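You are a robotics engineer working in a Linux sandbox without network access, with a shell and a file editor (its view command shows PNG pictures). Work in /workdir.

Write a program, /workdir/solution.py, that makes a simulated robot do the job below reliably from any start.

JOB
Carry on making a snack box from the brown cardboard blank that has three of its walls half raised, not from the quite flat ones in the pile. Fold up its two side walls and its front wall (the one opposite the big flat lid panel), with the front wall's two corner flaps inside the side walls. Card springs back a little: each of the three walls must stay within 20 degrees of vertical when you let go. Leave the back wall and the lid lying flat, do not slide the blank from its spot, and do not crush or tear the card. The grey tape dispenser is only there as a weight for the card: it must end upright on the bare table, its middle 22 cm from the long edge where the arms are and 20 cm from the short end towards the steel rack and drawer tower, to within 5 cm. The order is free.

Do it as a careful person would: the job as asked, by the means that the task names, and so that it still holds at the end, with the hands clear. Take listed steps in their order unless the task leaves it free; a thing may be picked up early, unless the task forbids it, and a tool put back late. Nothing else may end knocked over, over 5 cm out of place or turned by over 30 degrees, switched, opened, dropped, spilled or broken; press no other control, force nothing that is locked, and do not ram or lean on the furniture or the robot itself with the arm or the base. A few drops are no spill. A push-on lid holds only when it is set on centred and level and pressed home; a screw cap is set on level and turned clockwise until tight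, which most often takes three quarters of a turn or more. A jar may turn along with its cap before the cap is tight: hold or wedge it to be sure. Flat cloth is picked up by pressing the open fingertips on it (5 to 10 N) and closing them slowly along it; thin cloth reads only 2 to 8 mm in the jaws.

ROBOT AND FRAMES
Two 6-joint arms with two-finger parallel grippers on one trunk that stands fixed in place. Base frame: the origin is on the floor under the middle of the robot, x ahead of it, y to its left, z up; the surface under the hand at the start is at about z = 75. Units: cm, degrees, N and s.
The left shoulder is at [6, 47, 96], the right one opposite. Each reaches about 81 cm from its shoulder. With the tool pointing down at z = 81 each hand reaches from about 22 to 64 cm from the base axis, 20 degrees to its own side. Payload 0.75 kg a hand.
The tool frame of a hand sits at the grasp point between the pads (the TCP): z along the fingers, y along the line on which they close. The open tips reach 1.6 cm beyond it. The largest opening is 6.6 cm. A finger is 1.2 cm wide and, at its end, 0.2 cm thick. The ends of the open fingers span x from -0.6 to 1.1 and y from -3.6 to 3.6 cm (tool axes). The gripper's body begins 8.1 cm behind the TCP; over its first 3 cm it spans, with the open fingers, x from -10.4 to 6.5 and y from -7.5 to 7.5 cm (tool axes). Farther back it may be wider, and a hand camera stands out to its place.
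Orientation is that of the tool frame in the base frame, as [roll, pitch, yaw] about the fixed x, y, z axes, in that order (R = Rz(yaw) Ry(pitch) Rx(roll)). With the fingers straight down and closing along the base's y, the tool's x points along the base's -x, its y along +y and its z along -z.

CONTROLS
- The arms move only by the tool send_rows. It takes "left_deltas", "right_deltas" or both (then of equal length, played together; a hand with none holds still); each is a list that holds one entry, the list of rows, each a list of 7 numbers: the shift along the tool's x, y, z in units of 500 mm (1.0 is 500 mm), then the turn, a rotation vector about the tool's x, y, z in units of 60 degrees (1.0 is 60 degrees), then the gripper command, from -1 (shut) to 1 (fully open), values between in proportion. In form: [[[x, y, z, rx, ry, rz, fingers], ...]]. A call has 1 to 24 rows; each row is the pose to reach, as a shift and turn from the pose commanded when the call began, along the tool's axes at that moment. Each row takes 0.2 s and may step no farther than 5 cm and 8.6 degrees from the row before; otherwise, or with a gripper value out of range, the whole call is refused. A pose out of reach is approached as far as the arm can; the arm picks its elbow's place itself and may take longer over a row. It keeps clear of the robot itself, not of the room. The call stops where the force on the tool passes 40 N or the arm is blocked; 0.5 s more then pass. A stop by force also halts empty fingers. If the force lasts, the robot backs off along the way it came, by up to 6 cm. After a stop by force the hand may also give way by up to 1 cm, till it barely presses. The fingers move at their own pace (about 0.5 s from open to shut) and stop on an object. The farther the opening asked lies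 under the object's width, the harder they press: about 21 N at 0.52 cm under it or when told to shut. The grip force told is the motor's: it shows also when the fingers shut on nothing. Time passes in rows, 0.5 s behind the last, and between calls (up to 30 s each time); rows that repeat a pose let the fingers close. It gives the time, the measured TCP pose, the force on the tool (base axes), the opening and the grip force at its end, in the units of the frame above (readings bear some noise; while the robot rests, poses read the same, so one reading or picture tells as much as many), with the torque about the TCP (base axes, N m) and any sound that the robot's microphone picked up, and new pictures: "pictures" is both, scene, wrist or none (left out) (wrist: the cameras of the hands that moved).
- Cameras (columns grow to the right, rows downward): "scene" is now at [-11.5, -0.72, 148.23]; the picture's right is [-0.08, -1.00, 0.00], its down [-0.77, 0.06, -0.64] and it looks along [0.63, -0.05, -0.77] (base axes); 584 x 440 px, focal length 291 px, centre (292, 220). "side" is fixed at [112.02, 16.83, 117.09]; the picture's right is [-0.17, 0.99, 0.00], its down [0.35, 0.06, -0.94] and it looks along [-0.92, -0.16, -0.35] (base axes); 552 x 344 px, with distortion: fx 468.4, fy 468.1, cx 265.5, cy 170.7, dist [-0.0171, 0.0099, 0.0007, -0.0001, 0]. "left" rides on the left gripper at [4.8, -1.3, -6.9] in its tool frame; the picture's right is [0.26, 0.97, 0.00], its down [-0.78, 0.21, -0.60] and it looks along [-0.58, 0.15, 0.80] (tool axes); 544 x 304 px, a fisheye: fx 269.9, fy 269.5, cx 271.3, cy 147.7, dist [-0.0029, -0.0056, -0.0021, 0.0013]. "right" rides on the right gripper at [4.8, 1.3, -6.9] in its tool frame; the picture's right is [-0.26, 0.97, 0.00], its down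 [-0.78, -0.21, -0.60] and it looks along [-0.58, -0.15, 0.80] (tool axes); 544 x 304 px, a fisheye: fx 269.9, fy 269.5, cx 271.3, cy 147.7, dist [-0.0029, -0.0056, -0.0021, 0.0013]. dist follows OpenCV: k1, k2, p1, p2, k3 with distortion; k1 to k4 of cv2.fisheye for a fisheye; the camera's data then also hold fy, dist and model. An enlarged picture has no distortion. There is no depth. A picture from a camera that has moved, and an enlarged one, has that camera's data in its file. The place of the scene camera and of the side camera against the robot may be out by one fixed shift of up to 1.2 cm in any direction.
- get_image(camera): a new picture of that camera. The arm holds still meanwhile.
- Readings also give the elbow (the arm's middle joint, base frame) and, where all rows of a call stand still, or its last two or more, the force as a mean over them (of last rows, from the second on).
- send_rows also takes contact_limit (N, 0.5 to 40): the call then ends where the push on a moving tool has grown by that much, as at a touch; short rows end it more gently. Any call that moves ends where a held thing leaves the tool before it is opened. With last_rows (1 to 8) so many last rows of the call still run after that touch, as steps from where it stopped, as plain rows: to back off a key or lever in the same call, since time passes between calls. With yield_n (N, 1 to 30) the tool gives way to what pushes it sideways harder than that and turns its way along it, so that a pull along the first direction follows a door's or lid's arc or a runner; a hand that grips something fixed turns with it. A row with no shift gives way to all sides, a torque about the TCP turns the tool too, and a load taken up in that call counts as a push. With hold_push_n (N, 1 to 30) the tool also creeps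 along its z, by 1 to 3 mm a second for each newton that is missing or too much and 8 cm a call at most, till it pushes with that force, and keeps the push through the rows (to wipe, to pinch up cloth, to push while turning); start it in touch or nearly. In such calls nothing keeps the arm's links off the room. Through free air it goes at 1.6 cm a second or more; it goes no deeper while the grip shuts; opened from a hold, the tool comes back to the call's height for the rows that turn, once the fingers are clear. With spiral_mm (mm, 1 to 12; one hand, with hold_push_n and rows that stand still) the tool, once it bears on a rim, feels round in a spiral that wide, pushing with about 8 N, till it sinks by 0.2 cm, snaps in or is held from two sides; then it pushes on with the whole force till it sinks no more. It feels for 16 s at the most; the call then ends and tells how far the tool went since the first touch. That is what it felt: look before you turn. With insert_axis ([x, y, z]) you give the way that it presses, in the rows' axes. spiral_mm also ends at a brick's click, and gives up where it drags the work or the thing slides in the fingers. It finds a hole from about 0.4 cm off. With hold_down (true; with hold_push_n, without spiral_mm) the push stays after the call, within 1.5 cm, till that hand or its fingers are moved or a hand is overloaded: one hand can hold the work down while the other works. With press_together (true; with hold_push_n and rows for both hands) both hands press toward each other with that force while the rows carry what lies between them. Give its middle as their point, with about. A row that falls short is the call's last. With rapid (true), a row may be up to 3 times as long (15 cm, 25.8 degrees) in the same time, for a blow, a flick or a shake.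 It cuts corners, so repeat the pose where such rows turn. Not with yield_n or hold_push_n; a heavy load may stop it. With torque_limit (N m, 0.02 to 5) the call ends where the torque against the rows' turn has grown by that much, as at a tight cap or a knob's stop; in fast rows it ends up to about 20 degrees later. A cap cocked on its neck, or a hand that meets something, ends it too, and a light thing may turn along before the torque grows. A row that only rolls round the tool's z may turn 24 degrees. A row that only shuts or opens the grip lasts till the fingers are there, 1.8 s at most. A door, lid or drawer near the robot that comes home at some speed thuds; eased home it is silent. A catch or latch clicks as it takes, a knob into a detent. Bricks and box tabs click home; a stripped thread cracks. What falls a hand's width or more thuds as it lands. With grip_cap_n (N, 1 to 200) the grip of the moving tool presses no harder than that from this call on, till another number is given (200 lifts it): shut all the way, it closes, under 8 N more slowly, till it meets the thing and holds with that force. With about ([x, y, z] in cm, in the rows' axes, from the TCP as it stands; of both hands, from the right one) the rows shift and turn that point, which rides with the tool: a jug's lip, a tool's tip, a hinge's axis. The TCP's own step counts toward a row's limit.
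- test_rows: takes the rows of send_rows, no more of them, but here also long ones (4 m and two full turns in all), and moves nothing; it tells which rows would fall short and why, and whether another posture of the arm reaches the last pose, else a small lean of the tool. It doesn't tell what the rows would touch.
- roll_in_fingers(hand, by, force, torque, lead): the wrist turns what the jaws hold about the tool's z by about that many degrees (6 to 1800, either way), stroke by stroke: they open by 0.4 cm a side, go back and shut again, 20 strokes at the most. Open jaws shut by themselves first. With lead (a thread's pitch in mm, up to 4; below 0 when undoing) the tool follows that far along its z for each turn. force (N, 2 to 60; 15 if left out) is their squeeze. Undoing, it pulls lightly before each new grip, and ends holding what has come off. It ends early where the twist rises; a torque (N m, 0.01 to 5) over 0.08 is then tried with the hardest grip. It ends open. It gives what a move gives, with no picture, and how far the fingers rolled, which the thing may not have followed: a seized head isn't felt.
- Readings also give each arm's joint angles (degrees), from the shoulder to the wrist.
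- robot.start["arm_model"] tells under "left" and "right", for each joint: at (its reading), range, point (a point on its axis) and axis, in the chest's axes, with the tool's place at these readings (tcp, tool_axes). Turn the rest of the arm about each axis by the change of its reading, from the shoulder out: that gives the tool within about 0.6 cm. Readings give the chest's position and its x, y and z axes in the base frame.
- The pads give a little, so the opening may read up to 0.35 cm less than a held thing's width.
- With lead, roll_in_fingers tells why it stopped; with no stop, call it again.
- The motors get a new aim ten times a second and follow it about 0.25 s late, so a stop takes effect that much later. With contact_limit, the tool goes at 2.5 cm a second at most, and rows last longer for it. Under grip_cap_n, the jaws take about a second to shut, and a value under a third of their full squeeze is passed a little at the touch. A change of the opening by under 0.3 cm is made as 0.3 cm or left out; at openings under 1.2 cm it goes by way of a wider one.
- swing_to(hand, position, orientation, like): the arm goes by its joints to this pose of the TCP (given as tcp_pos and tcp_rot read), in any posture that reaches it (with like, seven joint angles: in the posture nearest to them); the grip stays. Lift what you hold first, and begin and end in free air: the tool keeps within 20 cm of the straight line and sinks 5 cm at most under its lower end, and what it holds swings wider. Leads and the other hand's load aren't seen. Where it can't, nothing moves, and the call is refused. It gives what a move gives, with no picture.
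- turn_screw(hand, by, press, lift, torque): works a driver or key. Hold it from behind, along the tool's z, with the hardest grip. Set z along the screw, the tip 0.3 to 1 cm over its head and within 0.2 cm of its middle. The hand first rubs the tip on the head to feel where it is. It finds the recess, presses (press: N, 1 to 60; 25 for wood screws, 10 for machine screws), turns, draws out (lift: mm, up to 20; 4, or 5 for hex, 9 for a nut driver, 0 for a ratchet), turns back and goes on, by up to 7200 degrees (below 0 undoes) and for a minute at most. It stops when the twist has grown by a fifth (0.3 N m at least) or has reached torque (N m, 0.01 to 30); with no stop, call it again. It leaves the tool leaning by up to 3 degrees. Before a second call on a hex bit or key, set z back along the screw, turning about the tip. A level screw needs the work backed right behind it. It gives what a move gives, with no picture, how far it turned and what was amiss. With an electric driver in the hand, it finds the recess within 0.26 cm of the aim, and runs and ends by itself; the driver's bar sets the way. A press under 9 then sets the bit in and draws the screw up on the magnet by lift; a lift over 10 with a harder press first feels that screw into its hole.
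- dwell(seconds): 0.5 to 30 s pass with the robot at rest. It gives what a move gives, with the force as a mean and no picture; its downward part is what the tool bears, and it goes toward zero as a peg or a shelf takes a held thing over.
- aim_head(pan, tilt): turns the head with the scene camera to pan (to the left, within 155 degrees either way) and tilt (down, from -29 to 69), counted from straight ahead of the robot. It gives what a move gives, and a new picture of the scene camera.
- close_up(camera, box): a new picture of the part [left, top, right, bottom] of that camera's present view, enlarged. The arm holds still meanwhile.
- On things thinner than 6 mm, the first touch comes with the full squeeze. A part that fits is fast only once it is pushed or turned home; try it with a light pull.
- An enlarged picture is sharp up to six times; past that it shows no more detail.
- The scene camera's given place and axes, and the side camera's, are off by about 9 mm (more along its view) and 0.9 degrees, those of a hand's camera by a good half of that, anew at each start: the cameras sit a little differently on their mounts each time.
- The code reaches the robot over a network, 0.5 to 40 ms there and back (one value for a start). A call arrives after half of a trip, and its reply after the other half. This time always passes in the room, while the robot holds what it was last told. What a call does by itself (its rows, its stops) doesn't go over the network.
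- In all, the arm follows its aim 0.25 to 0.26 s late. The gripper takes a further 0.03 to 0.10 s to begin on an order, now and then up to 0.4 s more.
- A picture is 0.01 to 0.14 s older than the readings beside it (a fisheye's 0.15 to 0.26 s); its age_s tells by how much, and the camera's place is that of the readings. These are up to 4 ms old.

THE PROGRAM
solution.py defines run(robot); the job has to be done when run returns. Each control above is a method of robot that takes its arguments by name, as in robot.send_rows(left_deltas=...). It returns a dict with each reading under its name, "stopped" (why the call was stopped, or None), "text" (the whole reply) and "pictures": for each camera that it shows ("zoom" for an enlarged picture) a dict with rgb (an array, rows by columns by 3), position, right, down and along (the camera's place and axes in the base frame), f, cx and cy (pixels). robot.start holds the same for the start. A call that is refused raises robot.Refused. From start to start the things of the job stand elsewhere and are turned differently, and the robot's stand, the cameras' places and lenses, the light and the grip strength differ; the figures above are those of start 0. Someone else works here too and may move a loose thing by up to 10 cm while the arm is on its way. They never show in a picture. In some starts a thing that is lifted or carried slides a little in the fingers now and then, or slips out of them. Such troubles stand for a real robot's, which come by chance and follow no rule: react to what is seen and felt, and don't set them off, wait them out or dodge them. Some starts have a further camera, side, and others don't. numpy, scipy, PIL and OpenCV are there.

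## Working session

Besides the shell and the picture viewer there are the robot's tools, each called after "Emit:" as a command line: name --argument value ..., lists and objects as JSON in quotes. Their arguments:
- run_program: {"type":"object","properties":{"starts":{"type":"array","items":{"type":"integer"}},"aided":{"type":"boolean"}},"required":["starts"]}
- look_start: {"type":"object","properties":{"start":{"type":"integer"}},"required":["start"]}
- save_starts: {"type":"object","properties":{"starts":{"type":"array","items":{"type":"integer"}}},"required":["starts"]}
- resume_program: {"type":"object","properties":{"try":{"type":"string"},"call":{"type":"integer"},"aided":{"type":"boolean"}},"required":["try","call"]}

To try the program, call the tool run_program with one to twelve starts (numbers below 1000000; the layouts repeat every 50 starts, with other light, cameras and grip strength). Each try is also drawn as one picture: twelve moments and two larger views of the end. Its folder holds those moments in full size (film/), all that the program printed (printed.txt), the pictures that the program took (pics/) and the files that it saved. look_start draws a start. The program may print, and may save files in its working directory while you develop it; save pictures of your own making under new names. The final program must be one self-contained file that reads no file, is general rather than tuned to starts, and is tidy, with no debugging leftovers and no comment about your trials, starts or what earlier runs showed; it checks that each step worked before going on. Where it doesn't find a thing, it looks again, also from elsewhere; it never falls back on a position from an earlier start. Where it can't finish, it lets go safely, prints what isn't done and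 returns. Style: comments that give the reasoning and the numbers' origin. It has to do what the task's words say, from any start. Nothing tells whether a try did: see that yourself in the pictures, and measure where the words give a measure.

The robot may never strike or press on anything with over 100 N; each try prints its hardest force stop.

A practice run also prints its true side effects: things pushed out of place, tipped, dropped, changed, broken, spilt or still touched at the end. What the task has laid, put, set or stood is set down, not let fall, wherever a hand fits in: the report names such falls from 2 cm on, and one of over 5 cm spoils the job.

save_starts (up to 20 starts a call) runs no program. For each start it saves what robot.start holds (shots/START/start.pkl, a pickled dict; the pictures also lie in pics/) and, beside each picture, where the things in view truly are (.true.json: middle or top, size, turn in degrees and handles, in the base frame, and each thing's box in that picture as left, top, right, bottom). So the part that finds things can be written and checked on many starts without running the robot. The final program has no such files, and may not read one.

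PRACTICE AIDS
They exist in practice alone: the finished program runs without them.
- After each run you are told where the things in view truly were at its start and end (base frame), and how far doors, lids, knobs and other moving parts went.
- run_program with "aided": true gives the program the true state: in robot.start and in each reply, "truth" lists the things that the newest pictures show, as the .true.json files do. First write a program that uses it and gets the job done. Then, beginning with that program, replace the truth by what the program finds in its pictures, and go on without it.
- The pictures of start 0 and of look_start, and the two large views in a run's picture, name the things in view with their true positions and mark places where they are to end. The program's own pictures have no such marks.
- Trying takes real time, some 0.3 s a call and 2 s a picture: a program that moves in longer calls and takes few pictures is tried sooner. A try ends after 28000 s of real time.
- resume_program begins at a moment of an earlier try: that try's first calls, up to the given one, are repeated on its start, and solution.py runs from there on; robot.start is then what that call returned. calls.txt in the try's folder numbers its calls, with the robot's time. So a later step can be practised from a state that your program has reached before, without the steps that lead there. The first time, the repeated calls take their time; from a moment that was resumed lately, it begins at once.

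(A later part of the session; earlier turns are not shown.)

```bash
cd /workdir && cat src/b_see.py src/b_things.py src/d_scene.py
```

```text
# ---------------------------------------------------------------- pictures

class View:
    """A picture, its camera and the edges that it shows."""

    def __init__(self, picture, faint=2.0):
        self.rgb = picture["rgb"]
        self.size = np.array(self.rgb.shape[1::-1])
        self.position = np.array(picture["position"], float)
        self.axes = turn(turn_of(np.array([picture[name] for name in ("right", "down", "along")])))
        self.focal = np.array([picture["f"], picture.get("fy", picture["f"])])
        self.centre = np.array([picture["cx"], picture["cy"]]) - 0.5     # pixels count from their middles
        self.fisheye = picture["dist"][:4] if picture.get("model") == "fisheye" else None
        self.edges = edges_of(self.rgb, faint)
        self.clear = np.pad(np.ones(self.size[::-1] - 6, np.float32), 3)

    def pixels(self, points):
        seen = (np.asarray(points) - self.position) @ self.axes.T
        across, ahead = seen[..., :2], seen[..., 2:]
        if self.fisheye is None:
            return self.centre + self.focal * across / np.maximum(ahead, 1e-3)
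        radius = np.linalg.norm(across, axis=-1, keepdims=True) + 1e-9
        angle = np.arctan2(radius, ahead)
        bent = angle * np.polyval([*self.fisheye[::-1], 1.0], angle ** 2)
        return self.centre + self.focal * across * bent / radius

    def shows(self, points):
        return sample(self.clear, self.pixels(points)) > 0.5

    def blank_out(self, outline):
        """Take no more notice of what lies in this polygon of pixels or just beside it."""
        outline = [np.round(outline).astype(np.int32)]
        cv2.fillPoly(self.clear, outline, 0.0)
        cv2.polylines(self.clear, outline, True, 0.0, 7)
        self.edges *= self.clear[..., None]

    def correct(self, shift, vector, pivot):
        """Move the camera so that things appear where `carried` had to bring them to fit."""
        self.position = (self.position - pivot - shift) @ turn(vector) + pivot
        self.axes = self.axes @ turn(vector)

    def lines(self, pieces):
        """The middles, normals and lengths of short pieces of edge, in pixels."""
        ends = self.pixels(pieces)
        along = ends[..., 1, :] - ends[..., 0, :]
        size = np.linalg.norm(along, axis=-1) + 1e-9
        return ends.mean(axis=-2), along[..., ::-1] * [1, -1] / size[..., None], size

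    def blurred(self, blur):
        """The edges spread sideways, scaled so that a clear line still counts 1 along its middle."""
        return cv2.GaussianBlur(self.edges, (0, 0), blur) * np.float32(np.sqrt(2 * np.pi) * blur)


def sample(image, pixels):
    """The image's values between its pixels; zero outside."""
    grid = pixels.reshape(-1, pixels.shape[-2], 2).astype(np.float32)
    values = cv2.remap(image, grid, None, cv2.INTER_LINEAR)
    return values.reshape(pixels.shape[:-1] + image.shape[2:])


def edges_of(rgb, faint):
    """Thin edges as their strength (0 to 1), and that times cosine and sine of twice their angle.

    Twice the angle is the same on both sides of a crease, so lines and steps are found alike,
    whichever side is the brighter. Colour counts: glare leaves little else of card on the table.
    """
    smooth = cv2.GaussianBlur(rgb.astype(np.float32), (0, 0), 0.8)
    dx, dy = (cv2.Sobel(smooth, cv2.CV_32F, *order) / 8 for order in ((1, 0), (0, 1)))
    cos2, sin2 = (dx * dx - dy * dy).mean(axis=2), 2 * (dx * dy).mean(axis=2)
    power, angle = np.hypot(cos2, sin2), np.arctan2(sin2, cos2)
    grid, across = np.dstack(np.indices(power.shape)[::-1]), np.dstack([np.cos(angle / 2), np.sin(angle / 2)])
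    crest = (power >= sample(power, grid + across)) & (power > sample(power, grid - across))
    # An edge counts half at `faint` grey levels a pixel, or at three times the grain if that is more.
    strength = crest * power / (power + max(faint ** 2, 9 * np.median(power)))
    return np.dstack([strength, strength * np.cos(angle), strength * np.sin(angle)]).astype(np.float32)


def agreement(edges, pixels, normals):
    """How much edge lies at these pixels with its normal within about 25 degrees of `normals`."""
    found, x, y = sample(edges, pixels), normals[..., 0], normals[..., 1]
    aligned = found[..., 1] * (x * x - y * y) + found[..., 2] * 2 * x * y
    return np.clip((aligned - 0.6 * found[..., 0]) / 0.4, 0, 1)


# ---------------------------------------------------------------- shapes and their fitting

class Shape:
    """Edges in short pieces that a camera may find, and triangles that may hide them."""

    def __init__(self, pieces=(), faces=()):
        self.pieces, self.faces = np.reshape(pieces, (-1, 2, 3)), np.reshape(faces, (-1, 3, 3))

    def __add__(self, other):
        return Shape(np.r_[self.pieces, other.pieces], np.r_[self.faces, other.faces])

    def moved(self, position, rotation=np.eye(3)):
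        return Shape(self.pieces @ rotation.T + position, self.faces @ rotation.T + position)

    def seen_by(self, view, others=None):
        """The pieces that are in the picture and behind no face, of this shape or of `others`."""
        corners = (self if others is None else self + others).faces - view.position
        rays = self.pieces.mean(axis=1) - view.position
        sides = np.einsum("rk,fck->rfc", rays, np.cross(corners, np.roll(corners, 1, axis=1)))
        through = np.all(sides > 0, axis=2) | np.all(sides < 0, axis=2)
        normals = np.cross(corners[:, 1] - corners[:, 0], corners[:, 2] - corners[:, 0])
        part = np.sum(normals * corners[:, 0], axis=1) / (rays @ normals.T + 1e-12)
        # A face less than 0.15 cm in front of a piece is the one that the piece lies on.
        hidden = through & (part > 0) & (part < 1 - 0.15 / np.linalg.norm(rays, axis=1)[:, None])
        return ~hidden.any(axis=1) & view.shows(self.pieces).all(axis=1)


def line(*points, step=0.6):
    """An open line of edges through the points."""
    pieces = []
    for start, end in zip(points, points[1:]):
        marks = np.linspace(start, end, int(length(np.subtract(end, start)) / step) + 2)
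        pieces += list(zip(marks, marks[1:]))
    return Shape(pieces)


def sheet(*corners):
    """A flat face with an edge all round; all of it must be in sight from the first corner."""
    fan = [(corners[0], a, b) for a, b in zip(corners[1:], corners[2:])]
    return line(*corners, corners[0]) + Shape(faces=fan)


def prism(profile, along, eye, rounded=False):
    """A flat face, anticlockwise about the vector `along`, drawn out by that vector.

    Its edges are its outline for a camera at `eye`, and the rims of its ends unless they are rounded.
    """
    profile = np.array(profile, float)
    ahead = np.roll(profile, -1, axis=0)
    facing = np.sum(np.cross(ahead - profile, along) * (eye - profile), axis=1) > 0
    ends = (0.0, (eye - profile[0]) @ along < 0), (1.0, (eye - profile[0] - along) @ along > 0)
    shape = Shape(faces=np.r_[sheet(*profile).faces, sheet(*profile).faces + along])
    for index, (here, after) in enumerate(zip(profile, ahead)):
        shape += Shape(faces=[(here, after, after + along), (here, after + along, here + along)])
        if facing[index] != facing[index - 1]:
            shape += line(here, here + along)
        for part, end_facing in ends:
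            if facing[index] != end_facing or (end_facing and not rounded):
                shape += line(here + part * along, after + part * along)
    return shape


def arc(x, y, radius, first, last, count):
    angles = np.radians(np.linspace(first, last, count))
    return list(zip(x + radius * np.cos(angles), y + radius * np.sin(angles)))


def support(view, pieces, edges=None):
    """The part of the pieces' length along which the picture shows an edge."""
    middles, normals, sizes = view.lines(pieces)
    weights = np.minimum(sizes, 6.0)
    found = agreement(view.blurred(1.2) if edges is None else edges, middles, normals)
    return np.sum(weights * found, axis=-1) / (weights.sum(axis=-1) + 1e-9)


def refine(view, model, values, spread, reaches):
    """Pull `model(values)` onto the edges that lie within a shrinking reach (in pixels) of it.

    `values` holds one candidate a row; `spread` tells how far from zero each may be expected.
    """
    nudges = np.r_[[0 * spread], np.diag(0.02 * spread)]
    for reach in reaches:
        middles, normals, sizes = view.lines(model(values[:, None] + nudges))
        slopes = np.sum((middles[:, 1:] - middles[:, :1]) * normals[:, :1], axis=-1) / 0.02
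        middles, normals, sizes = middles[:, 0], normals[:, 0], sizes[:, 0]
        offsets = np.arange(-2.5 * reach, 2.5 * reach + 0.1, 0.25 * max(reach, 2))
        probes = middles[:, None] + offsets[:, None, None] * normals[:, None]
        pull = agreement(view.edges, probes, normals[:, None]) * np.exp(-0.5 * (offsets[:, None] / reach) ** 2)
        pull *= offsets[1] - offsets[0]
        total = pull.sum(axis=1)
        misses = np.einsum("o,nom->nm", offsets, pull) / (total + 1e-9)
        # Neighbouring pieces err alike, so only 30 pixels of edge count as one measurement.
        weights = total / (total + 0.2) * np.minimum(sizes, 6.0) / 30 / (0.5 * reach) ** 2
        normal = np.einsum("nim,nm,njm->nij", slopes, weights, slopes) + np.eye(len(spread))
        wanted = np.einsum("nim,nm->ni", slopes, weights * misses) - values / spread
        values = values + spread * np.linalg.solve(normal, wanted[..., None])[..., 0]
    return values


def search(view, model, spread, tries=4000):
    """The values that lay `model(values)` best on the picture's edges, and their support.

    Random values of that spread are ranked on blurred edges; the best twenty are refined.
    """
    spread = np.array(spread, float)
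    values = spread * np.random.default_rng(0).normal(size=(tries, len(spread)))
    blurred = view.blurred(3.5)
    ranks = np.concatenate([support(view, model(values[first:first + 500])[:, ::2], blurred)
                            for first in range(0, tries, 500)])
    values = refine(view, model, values[np.argsort(-ranks)[:20]], spread, (6, 4, 3, 2, 1.5, 1.2, 1.2))
    supports = support(view, model(values))
    best = np.argmax(supports - 0.003 * np.sum((values / spread) ** 2, axis=1))
    return values[best], float(supports[best])


def turns(vectors):
    """The rotation matrices of an array of rotation vectors."""
    return turn(vectors.reshape(-1, 3)).reshape(vectors.shape + (3,))


def carried(pieces, shifts, vectors, pivot):
    """The pieces turned about `pivot` and then shifted, once for each of the shifts and turns."""
    points = (pieces.reshape(-1, 3) - pivot) @ np.swapaxes(turns(vectors), -1, -2) + pivot + shifts[..., None, :]
    return points.reshape(shifts.shape[:-1] + pieces.shape)


# ---------------------------------------------------------------- the things
# A thing's pose is [x, y, heading]. All sizes were measured in pictures taken from many sides.

TABLE = 75.0
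UP = np.array([0.0, 0.0, 1.0])


def direction(heading):
    return about_z(heading)[:, 0]


def place(pose, points=(0.0, 0.0, 0.0)):
    """Points of a thing's own frame, when it stands on the table at that pose."""
    return np.asarray(points, float) @ about_z(pose[2]).T + [pose[0], pose[1], TABLE]


def local(pose, points):
    return (np.asarray(points, float) - place(pose)) @ about_z(pose[2])


def placed(pose, shape):
    return shape.moved(place(pose), about_z(pose[2]))


def block(x_from, x_to, y_from, y_to, heights=(0.0,)):
    return np.array([(x, y, z) for z in heights
                     for x, y in ((x_from, y_from), (x_to, y_from), (x_to, y_to), (x_from, y_to))])


# The dispenser, about the middle of its foot; x runs from the cutter's tower to the roll.
DISPENSER_HALF = 7.5, 2.9
AXLE, ROLL_RADIUS, ROLL_WIDTH, HUB_RADIUS = (2.6, 3.85), 3.28, 1.9, 1.6
CHEEK = [(0, 0), (7.3, 0), (7.3, 2.15), (6.65, 3.3), (4.05, 4.65), (3.1, 4.85), (2.2, 4.5), (-0.4, 3.35),
         (-4.0, 2.9), (-5.35, 3.8), (-6.0, 5.4), (-7.45, 5.3), (-7.45, 0)]


def dispenser_shape(eye):
    def across(profile, left, right, rounded=True):
        return prism([(x, left, z) for x, z in profile], np.array([0.0, right - left, 0.0]), eye, rounded)

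    tower, floor = [(-7.4, 0), (-6, 0), (-6, 5.35), (-7.4, 5.25)], [(-6, 0), (7.2, 0), (7.2, 1.9), (-6, 1.9)]
    body = across(CHEEK, 2.8, 1.8) + across(CHEEK, -1.8, -2.8) + across(tower, 1.8, -1.8) + across(floor, 1.8, -1.8)
    roll = across(arc(*AXLE, ROLL_RADIUS, 0, 350, 36), 0.97, -0.97, rounded=False)
    hub = across(arc(*AXLE, HUB_RADIUS, 0, 340, 18), 2.3, -2.3)
    tape = sheet((2.03, 0.97, 7.08), (2.03, -0.97, 7.08), (-6.7, -0.97, 5.6), (-6.7, 0.97, 5.6))
    return body + roll + hub + tape


# The kitchen scale, about the middle of its foot; its display and button are at the -x end.
SCALE_HALF, SCALE_HEIGHT = (11.0, 8.5), 1.8


def scale_shape(eye):
    x, y, radius = SCALE_HALF[0] - 2.15, SCALE_HALF[1] - 2.2, 2.2
    corners = (x, y, 0), (-x, y, 90), (-x, -y, 180), (x, -y, 270)
    outline = [(*point, 0.25) for *middle, first in corners for point in arc(*middle, radius, first, first + 90, 5)]
    button = line(*[(*point, 1.95) for point in arc(-8.6, -5.5, 0.92, 0, 360, 17)])
    display = sheet(*block(-9.7, -7.35, -2.95, 3.1, [SCALE_HEIGHT]))
    return prism(outline, 1.35 * UP, eye) + button + display       # the rims are bevelled


# The blank, about the middle of its base; x runs from the front wall to the lid.
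# Of each wall: the way in which it leans out, and how far from the middle its hinge lies.
WALLS = {"front": (180.0, 6.0), "right": (-90.0, 8.0), "left": (90.0, 8.0)}
WALL_HEIGHT, HALF_RAISED = 6.87, 55.0


def wall_shape(name, angle):
    """A wall, raised by `angle` from the table, with its corner flaps or its locking tongues."""
    if name == "front":
        shape = sheet(*block(0, WALL_HEIGHT, -7.8, 7.8))
        for y in (-7.8, 7.8):
            shape += sheet((0.1, y, 0), (0.1, y, 5.85), (6.75, y, 5.85), (6.75, y, 0))
    else:
        shape = sheet(*block(0, WALL_HEIGHT, -5.9, 5.9))
        for y in (-3.5, 3.5):
            tongue = [(5.65, y - 1.12), *arc(3.95, y, 1.12, 270, 90, 7), (5.65, y + 1.12), (5.65, y - 1.12)]
            shape += line(*[(*point, 0) for point in tongue])
    outward, hinge = WALLS[name]
    return shape.moved(hinge * direction(outward) + 0.05 * UP, about_z(outward) @ turn([0, -angle, 0]))


def scallops(start, end, count, bulge):
    parts = np.linspace(0, 1, 5 * count + 1)
    humps = 1 - (2 * (parts * count % 1) - 1) ** 2
    return line(*(np.linspace(start, end, len(parts)) + np.outer(humps, bulge)), step=1.0)


def flat_shape():
    """The creases and the outline of what lies flat: the back wall with its flaps, and the lid."""
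    shape = scallops((29.1, 8.33, 0), (29.1, -8.33, 0), 5, (0.5, 0, 0))
    for x, half in ((6.0, 7.8), (13.0, 12.3), (25.3, 12.3)):
        shape += line((x, -half, 0), (x, half, 0))
    for side in (1, -1):
        flap = [(13, 7.8), (6.15, 7.8), (6.15, 13.7), (9.3, 13.7), (9.3, 12.6), (12.8, 12.6)]
        shape += line(*[(x, side * y, 0) for x, y in flap]) + line((13, side * 8.33, 0), (29.1, side * 8.33, 0))
        shape += scallops((13.1, side * 12.3, 0), (25.2, side * 12.3, 0), 4, (0, side * 0.5, 0))
    return shape.moved(0.05 * UP)


def blank_shape(angles):
    return sum((wall_shape(name, angle) for name, angle in angles.items()), flat_shape())


# ---------------------------------------------------------------- finding the things

# A thing that is where it is fitted has half of its edges in the picture or more, and a wrong fit
# a third or less.
FOUND = 0.4
HEAD_AIMS = (3.0, 52.0), (-10.0, 47.0), (16.0, 57.0)        # pan and tilt; the first shows all the work
# The box round each thing, for enlarging it.
ROOM = {"blank": block(-11, 31, -14, 14, (0, 5)), "dispenser": block(-8, 8, -4, 4, (0, 7)),
        "scale": block(-12, 12, -10, 10, (0, 2)), "table": block(-2, 40, -40, 2)}
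NO_LEVELLING = np.zeros(3), np.zeros(3), np.zeros(3)


class Scene:
    """Where the things are, as last seen by the scene camera with both arms out of its way."""

    def __init__(self, robot):
        self.robot = robot
        self.poses = {}
        self.angles = dict.fromkeys(WALLS, HALF_RAISED)
        self.aim, self.overview = None, None
        self.levelling = NO_LEVELLING

    def shape(self, name, pose, eye):
        if name == "blank":
            return placed(pose, blank_shape(self.angles))
        if name == "table":     # about the corner between the arms' long edge and the short end on their left
            return placed(pose, line((50, 0, 0), (0, 0, 0), (0, -60, 0)))
        return placed(pose, (scale_shape if name == "scale" else dispenser_shape)(local(pose, eye)))

    def shapes(self, eye, without=None):
        return sum((self.shape(name, pose, eye) for name, pose in self.poses.items() if name != without), Shape())

    def pieces(self, view, name, pose):
        shape = self.shape(name, pose, view.position)
        return shape.pieces[shape.seen_by(view, self.shapes(view.position, without=name))]

    def enlarged(self, name, pose, margin=0.0, aim=HEAD_AIMS[0]):
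        """An enlarged picture of the place of a thing and `margin` cm round it."""
        if aim != self.aim:
            self.aim, self.overview = aim, View(self.robot.aim_head(pan=aim[0], tilt=aim[1])["pictures"]["scene"])
        points = place(pose, ROOM[name])[:, None] + block(-margin, margin, -margin, margin)
        pixels = np.clip(self.overview.pixels(points.reshape(-1, 3)), 10, self.overview.size - 10)
        box = np.r_[pixels.min(axis=0) - 10, pixels.max(axis=0) + 10].astype(int).tolist()
        reply = self.robot.close_up(camera="scene", box=box)
        self.robot.keep(f"zoom{self.robot.count()}_{name}", reply)  # DEV
        # The table's rim is a bold edge, with fainter ones just under it.
        view = View(reply["pictures"]["zoom"], faint=20.0 if name == "table" else 2.0)
        view.correct(*self.levelling)
        return view

    def fit(self, view, name, pose, spread, tries=4000):
        """The pose of a thing near `pose`, and its support."""
        pieces = self.pieces(view, name, pose)
        if len(pieces) < 30:
            return pose, 0.0
        change, found = search(view, lambda v: carried(pieces, v * [1, 1, 0], v * UP, place(pose)), spread, tries)
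        return pose + change, found

    def find(self, name, guess=None, distance=2.0):
        """Find a thing about `distance` from where it is guessed or was last seen. If it is not there,
        look ever farther round and at all headings, with the head turned other ways."""
        guess = np.array(self.poses[name] if guess is None else guess, float)
        for look, aim in enumerate(HEAD_AIMS[:1] + HEAD_AIMS):
            spread = distance + 4.0 * look
            view = self.enlarged(name, guess, 2 * spread, aim)
            headings = ([0], [0, -25, 25], range(0, 360, 30), range(0, 360, 30))[look]
            fits = [self.fit(view, name, guess + heading * UP, [spread, spread, 8.0], int(2000 + 150 * spread ** 2))
                    for heading in headings]
            pose, found = max(fits, key=lambda fit: fit[1])
            view = self.enlarged(name, pose, aim=aim)
            if not self.poses:
                self.level(view, name, pose)
            pose, found = self.fit(view, name, pose, [0.4, 0.4, 1.5], 500)
            self.robot.found(name, pose, found, look)  # DEV
            if found > FOUND:
                self.poses[name] = np.r_[pose[:2], wrap(pose[2])]
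                return view
            if not self.poses:
                self.levelling = NO_LEVELLING
        raise Trouble(f"the {name} was not found")

    def level(self, view, name, pose):
        """The camera's given place is off by 1 to 2 cm and a degree, which would stretch all distances
        by some 2 percent. The known size of the first thing found tells the true height and tilt."""
        pieces = self.pieces(view, name, pose)
        if len(pieces):
            change, _ = search(view, lambda v: carried(pieces, v[..., :3], v[..., 3:], place(pose)),
                               [1.0, 1.0, 1.2, 0.6, 0.6, 0.6], 6000)
            self.levelling = change[:3], change[3:], place(pose)
            view.correct(*self.levelling)

    def measure_walls(self):
        """Find the blank again, and the angle of each wall that explains most of the picture's edges."""
        view = self.find("blank", distance=0.7)
        pose = self.poses["blank"]
        for name in WALLS:
            rest = placed(pose, blank_shape({other: self.angles[other] for other in WALLS if other != name}))
            if "dispenser" in self.poses:
                rest += self.shape("dispenser", self.poses["dispenser"], view.position)
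            rest = Shape(rest.pieces[rest.seen_by(view)], rest.faces)
            angles, scores = np.arange(45.0, 100.0), []
            for angle in angles:
                wall = placed(pose, wall_shape(name, angle))
                shown = Shape(rest.pieces).seen_by(view, wall), wall.seen_by(view, rest)
                scores.append(explained(view, np.r_[rest.pieces[shown[0]], wall.pieces[shown[1]]]))
            self.angles[name] = float(angles[np.argmax(np.convolve(scores - np.min(scores), [1, 2, 1], "same"))])

    def sight(self, arm, name):
        """Learn from the hand camera where the hand truly is among the things.

        Returns False, and learns nothing, if the named thing is no longer where it was seen.
        """
        view, pivot = arm.view(), arm.pose()[0]
        spread = 1.3 * np.sqrt(np.diag(arm.expected_miss()[1]))
        miss = np.zeros(6)
        for tries in (int(1000 + 3000 * spread[:3].mean()), 500):      # the second time it is known what hides what
            shapes = self.shapes(view.position, without="table")
            pieces = shapes.pieces[shapes.seen_by(view)]
            if len(pieces) < 30:
                return False
            change, found = search(view, lambda v: carried(pieces, v[..., :3], v[..., 3:], pivot), spread, tries)
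            view.correct(change[:3], change[3:], pivot)
            miss, pivot, spread = miss - change, pivot - change[:3], np.array([0.3] * 3 + [1.0] * 3)
        pieces = self.pieces(view, name, self.poses[name])
        there = float(support(view, pieces[None])[0]) if len(pieces) else 0.0
        self.robot.sighted(arm, name, miss, found, there, view, shapes)  # DEV
        if min(found, there) < FOUND - 0.05:
            return False
        arm.correct(miss)
        return True


def explained(view, pieces):
    """The length of the picture's edges that lie on the pieces, less that of the pieces with no edge.

    Drawing them makes sure that a wall seen edge-on does not count one line twice. The pieces with
    no edge tell a wall from its shadow, whose border looks like a top edge but has no ends.
    """
    drawn = np.zeros(view.size[::-1], np.uint8)
    cv2.polylines(drawn, np.round(16 * view.pixels(pieces)).astype(np.int32), False, 1, 2, shift=4)
    middles, normals, sizes = view.lines(pieces)
    bare = np.clip(1 - 2 * agreement(view.blurred(1.2), middles, normals), 0, 1)
    return float(np.sum(view.edges[drawn > 0, 0] - 0.1) - 0.75 * np.sum(sizes * bare))
```

```bash
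cd /workdir && cat dev/aid.py dev/ends.sh
```

```text
import pickle,time
np.set_printoptions(suppress=True,precision=2,linewidth=250)
_print=print
def print(*a):
    _print(*a,file=open('log.txt','a'))
    if str(a[0]).startswith(('Not done')): _print(*a)
class Rec:
    """dev wrapper: keeps truth, prints errors, saves pictures"""
    def __init__(s,r): s._r=r; s.start=r.start; s.Refused=r.Refused; s.last=r.start; s.truth={}; s.note(r.start); s.n=0; s.calls=0; s.first=dict(s.truth); s.stops=0; s.ref=None; s.worst=0; s.pitch=99
    def note(s,rep):
        for t in rep.get('truth') or []: s.truth[t['name']]=t
    def __getattr__(s,n):
        f=getattr(s._r,n)
        def g(**kw):
            rep=f(**kw); s.note(rep); s.calls+=1
            if 'left_tcp_pos' in rep: s.last=rep
            return rep
        return g
    def count(s): return '%03d'%s.calls
    def keep(s,name,rep,**extra):
        pickle.dump({'reply':rep,'last':{k:v for k,v in s.last.items() if k not in('pictures','truth')},'truth':dict(s.truth),**extra},open(name+'.pkl','wb')); return rep
    def tp(s,name,T=None):
        n={'blank':'half-folded box','dispenser':'tape dispenser','scale':'kitchen scale'}.get(name); T=T or s.truth
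        if n not in T: return None
        t=T[n]; return np.array([t['centre'][0],t['centre'][1],wrap(t['yaw']+{'half-folded box':180,'kitchen scale':90}.get(n,0))])
    def conv(s,pose):
        """true pose -> scene frame"""
        b,t=s.ref; return np.r_[place(b,local(t,place(pose)))[:2],pose[2]-t[2]+b[2]]
    def found(s,name,pose,found,look):
        t=s.tp(name); o=''
        if name=='scale' and 'kitchen scale' not in s.first and t is not None: s.first['kitchen scale']=s.truth['kitchen scale']
        if name=='blank' and t is not None and s.ref is None and found>FOUND: s.ref=pose.copy(),t; s.first=dict(s.truth); o=f'offset {pose-t}'
        elif t is not None and s.ref: e=pose-s.conv(t); e[2]=wrap(e[2]); o=f'err {e}'
        elif name=='table' and s.ref: o=f'err {place(pose,SPOT)[:2]-place(s.ref[0],[-3,26,0])[:2]}'
        print(f'[{s.calls}] found {name} look{look} {found:.2f} {pose} {o}')
    def sighted(s,arm,name,miss,found,there,view,shapes):
        print(f'[{s.calls}] sight {arm.side} {name} miss {miss} sup {found:.2f} {there:.2f} mount {arm.mount_support:.2f} sd {np.sqrt(np.diag(arm.expected_miss()[1]))[:3]}')
        im=view.rgb.copy(); pc=shapes.pieces[shapes.seen_by(view)]
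        for p in view.pixels(pc.mean(axis=1)): cv2.circle(im,tuple(np.round(p*16).astype(int)),14,(0,0,255),-1,cv2.LINE_AA,4)
        cv2.imwrite(f'sight{s.count()}.jpg',im[...,::-1])
    def moved(s,arm,path,stopped):
        f=length(s.last[arm.side+'_force']); s.worst=max(s.worst,f); s.pitch=min(s.pitch,min(j[4] for j in path))
        if stopped: s.stops+=1; print(f'[{s.calls}] STOP {arm.side} {stopped[:110]} at {arm.pose()[0]} slack {arm.slack(*arm.pose()):.1f} F {f:.0f}')
    def things(s):
        T=s.truth
        o=[f"{k}={T[n]['now']}" for k,n in [('F','front wall'),('R','right wall'),('L','left wall')] if n in T]
        o+=[f"{k}={T[n]['centre']},{T[n]['yaw']},{T[n]['tilt']}".replace(', ',',') for k,n in [('box','half-folded box'),('disp','tape dispenser'),('scale','kitchen scale')] if n in T]
        return ' '.join(o)
    def state(s,tag,arm,aim=None):
        p,R=arm.pose()
        print(f'[{s.calls}] {tag}',p if aim is None else f'miss {p-aim}','lean %.0f slack %.1f F %.0f gap %.2f'%(np.degrees(np.arccos(-R[2,2])),arm.slack(p,R),length(s.last[arm.side+'_force']),arm.gap),s.things())
    def end(s):
        o=f'END t={s.last["time_s"]:.0f} calls {s.calls} stops {s.stops} Fmax {s.worst:.0f} pitch {s.pitch:.0f} seen {list(s.job.scene.angles.values())} '+s.things()
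        if s.ref:
            B=s.ref[1]; d=s.tp('scale')-s.tp('scale',s.first)
            o+=' goal %.2f scale %.2f/%.0f box %.2f'%(length(s.tp('dispenser')[:2]-B[:2]-[-3,26]),length(d[:2]),d[2],length((s.tp('blank')-B)[:2]))
        print(o)
#!/bin/bash
for d in /workdir/runs/$1_*; do echo -n "${d##*_} "; grep -h END $d/log.txt | sed -e 's/box=.*goal/goal/' -e 's/END //'; grep -h "STOP\|Not done\|look[123]" $d/log.txt | cut -c1-150 | sed -e 's/; the commanded pose is now the measured one//' -e 's/^/     /'; done
```

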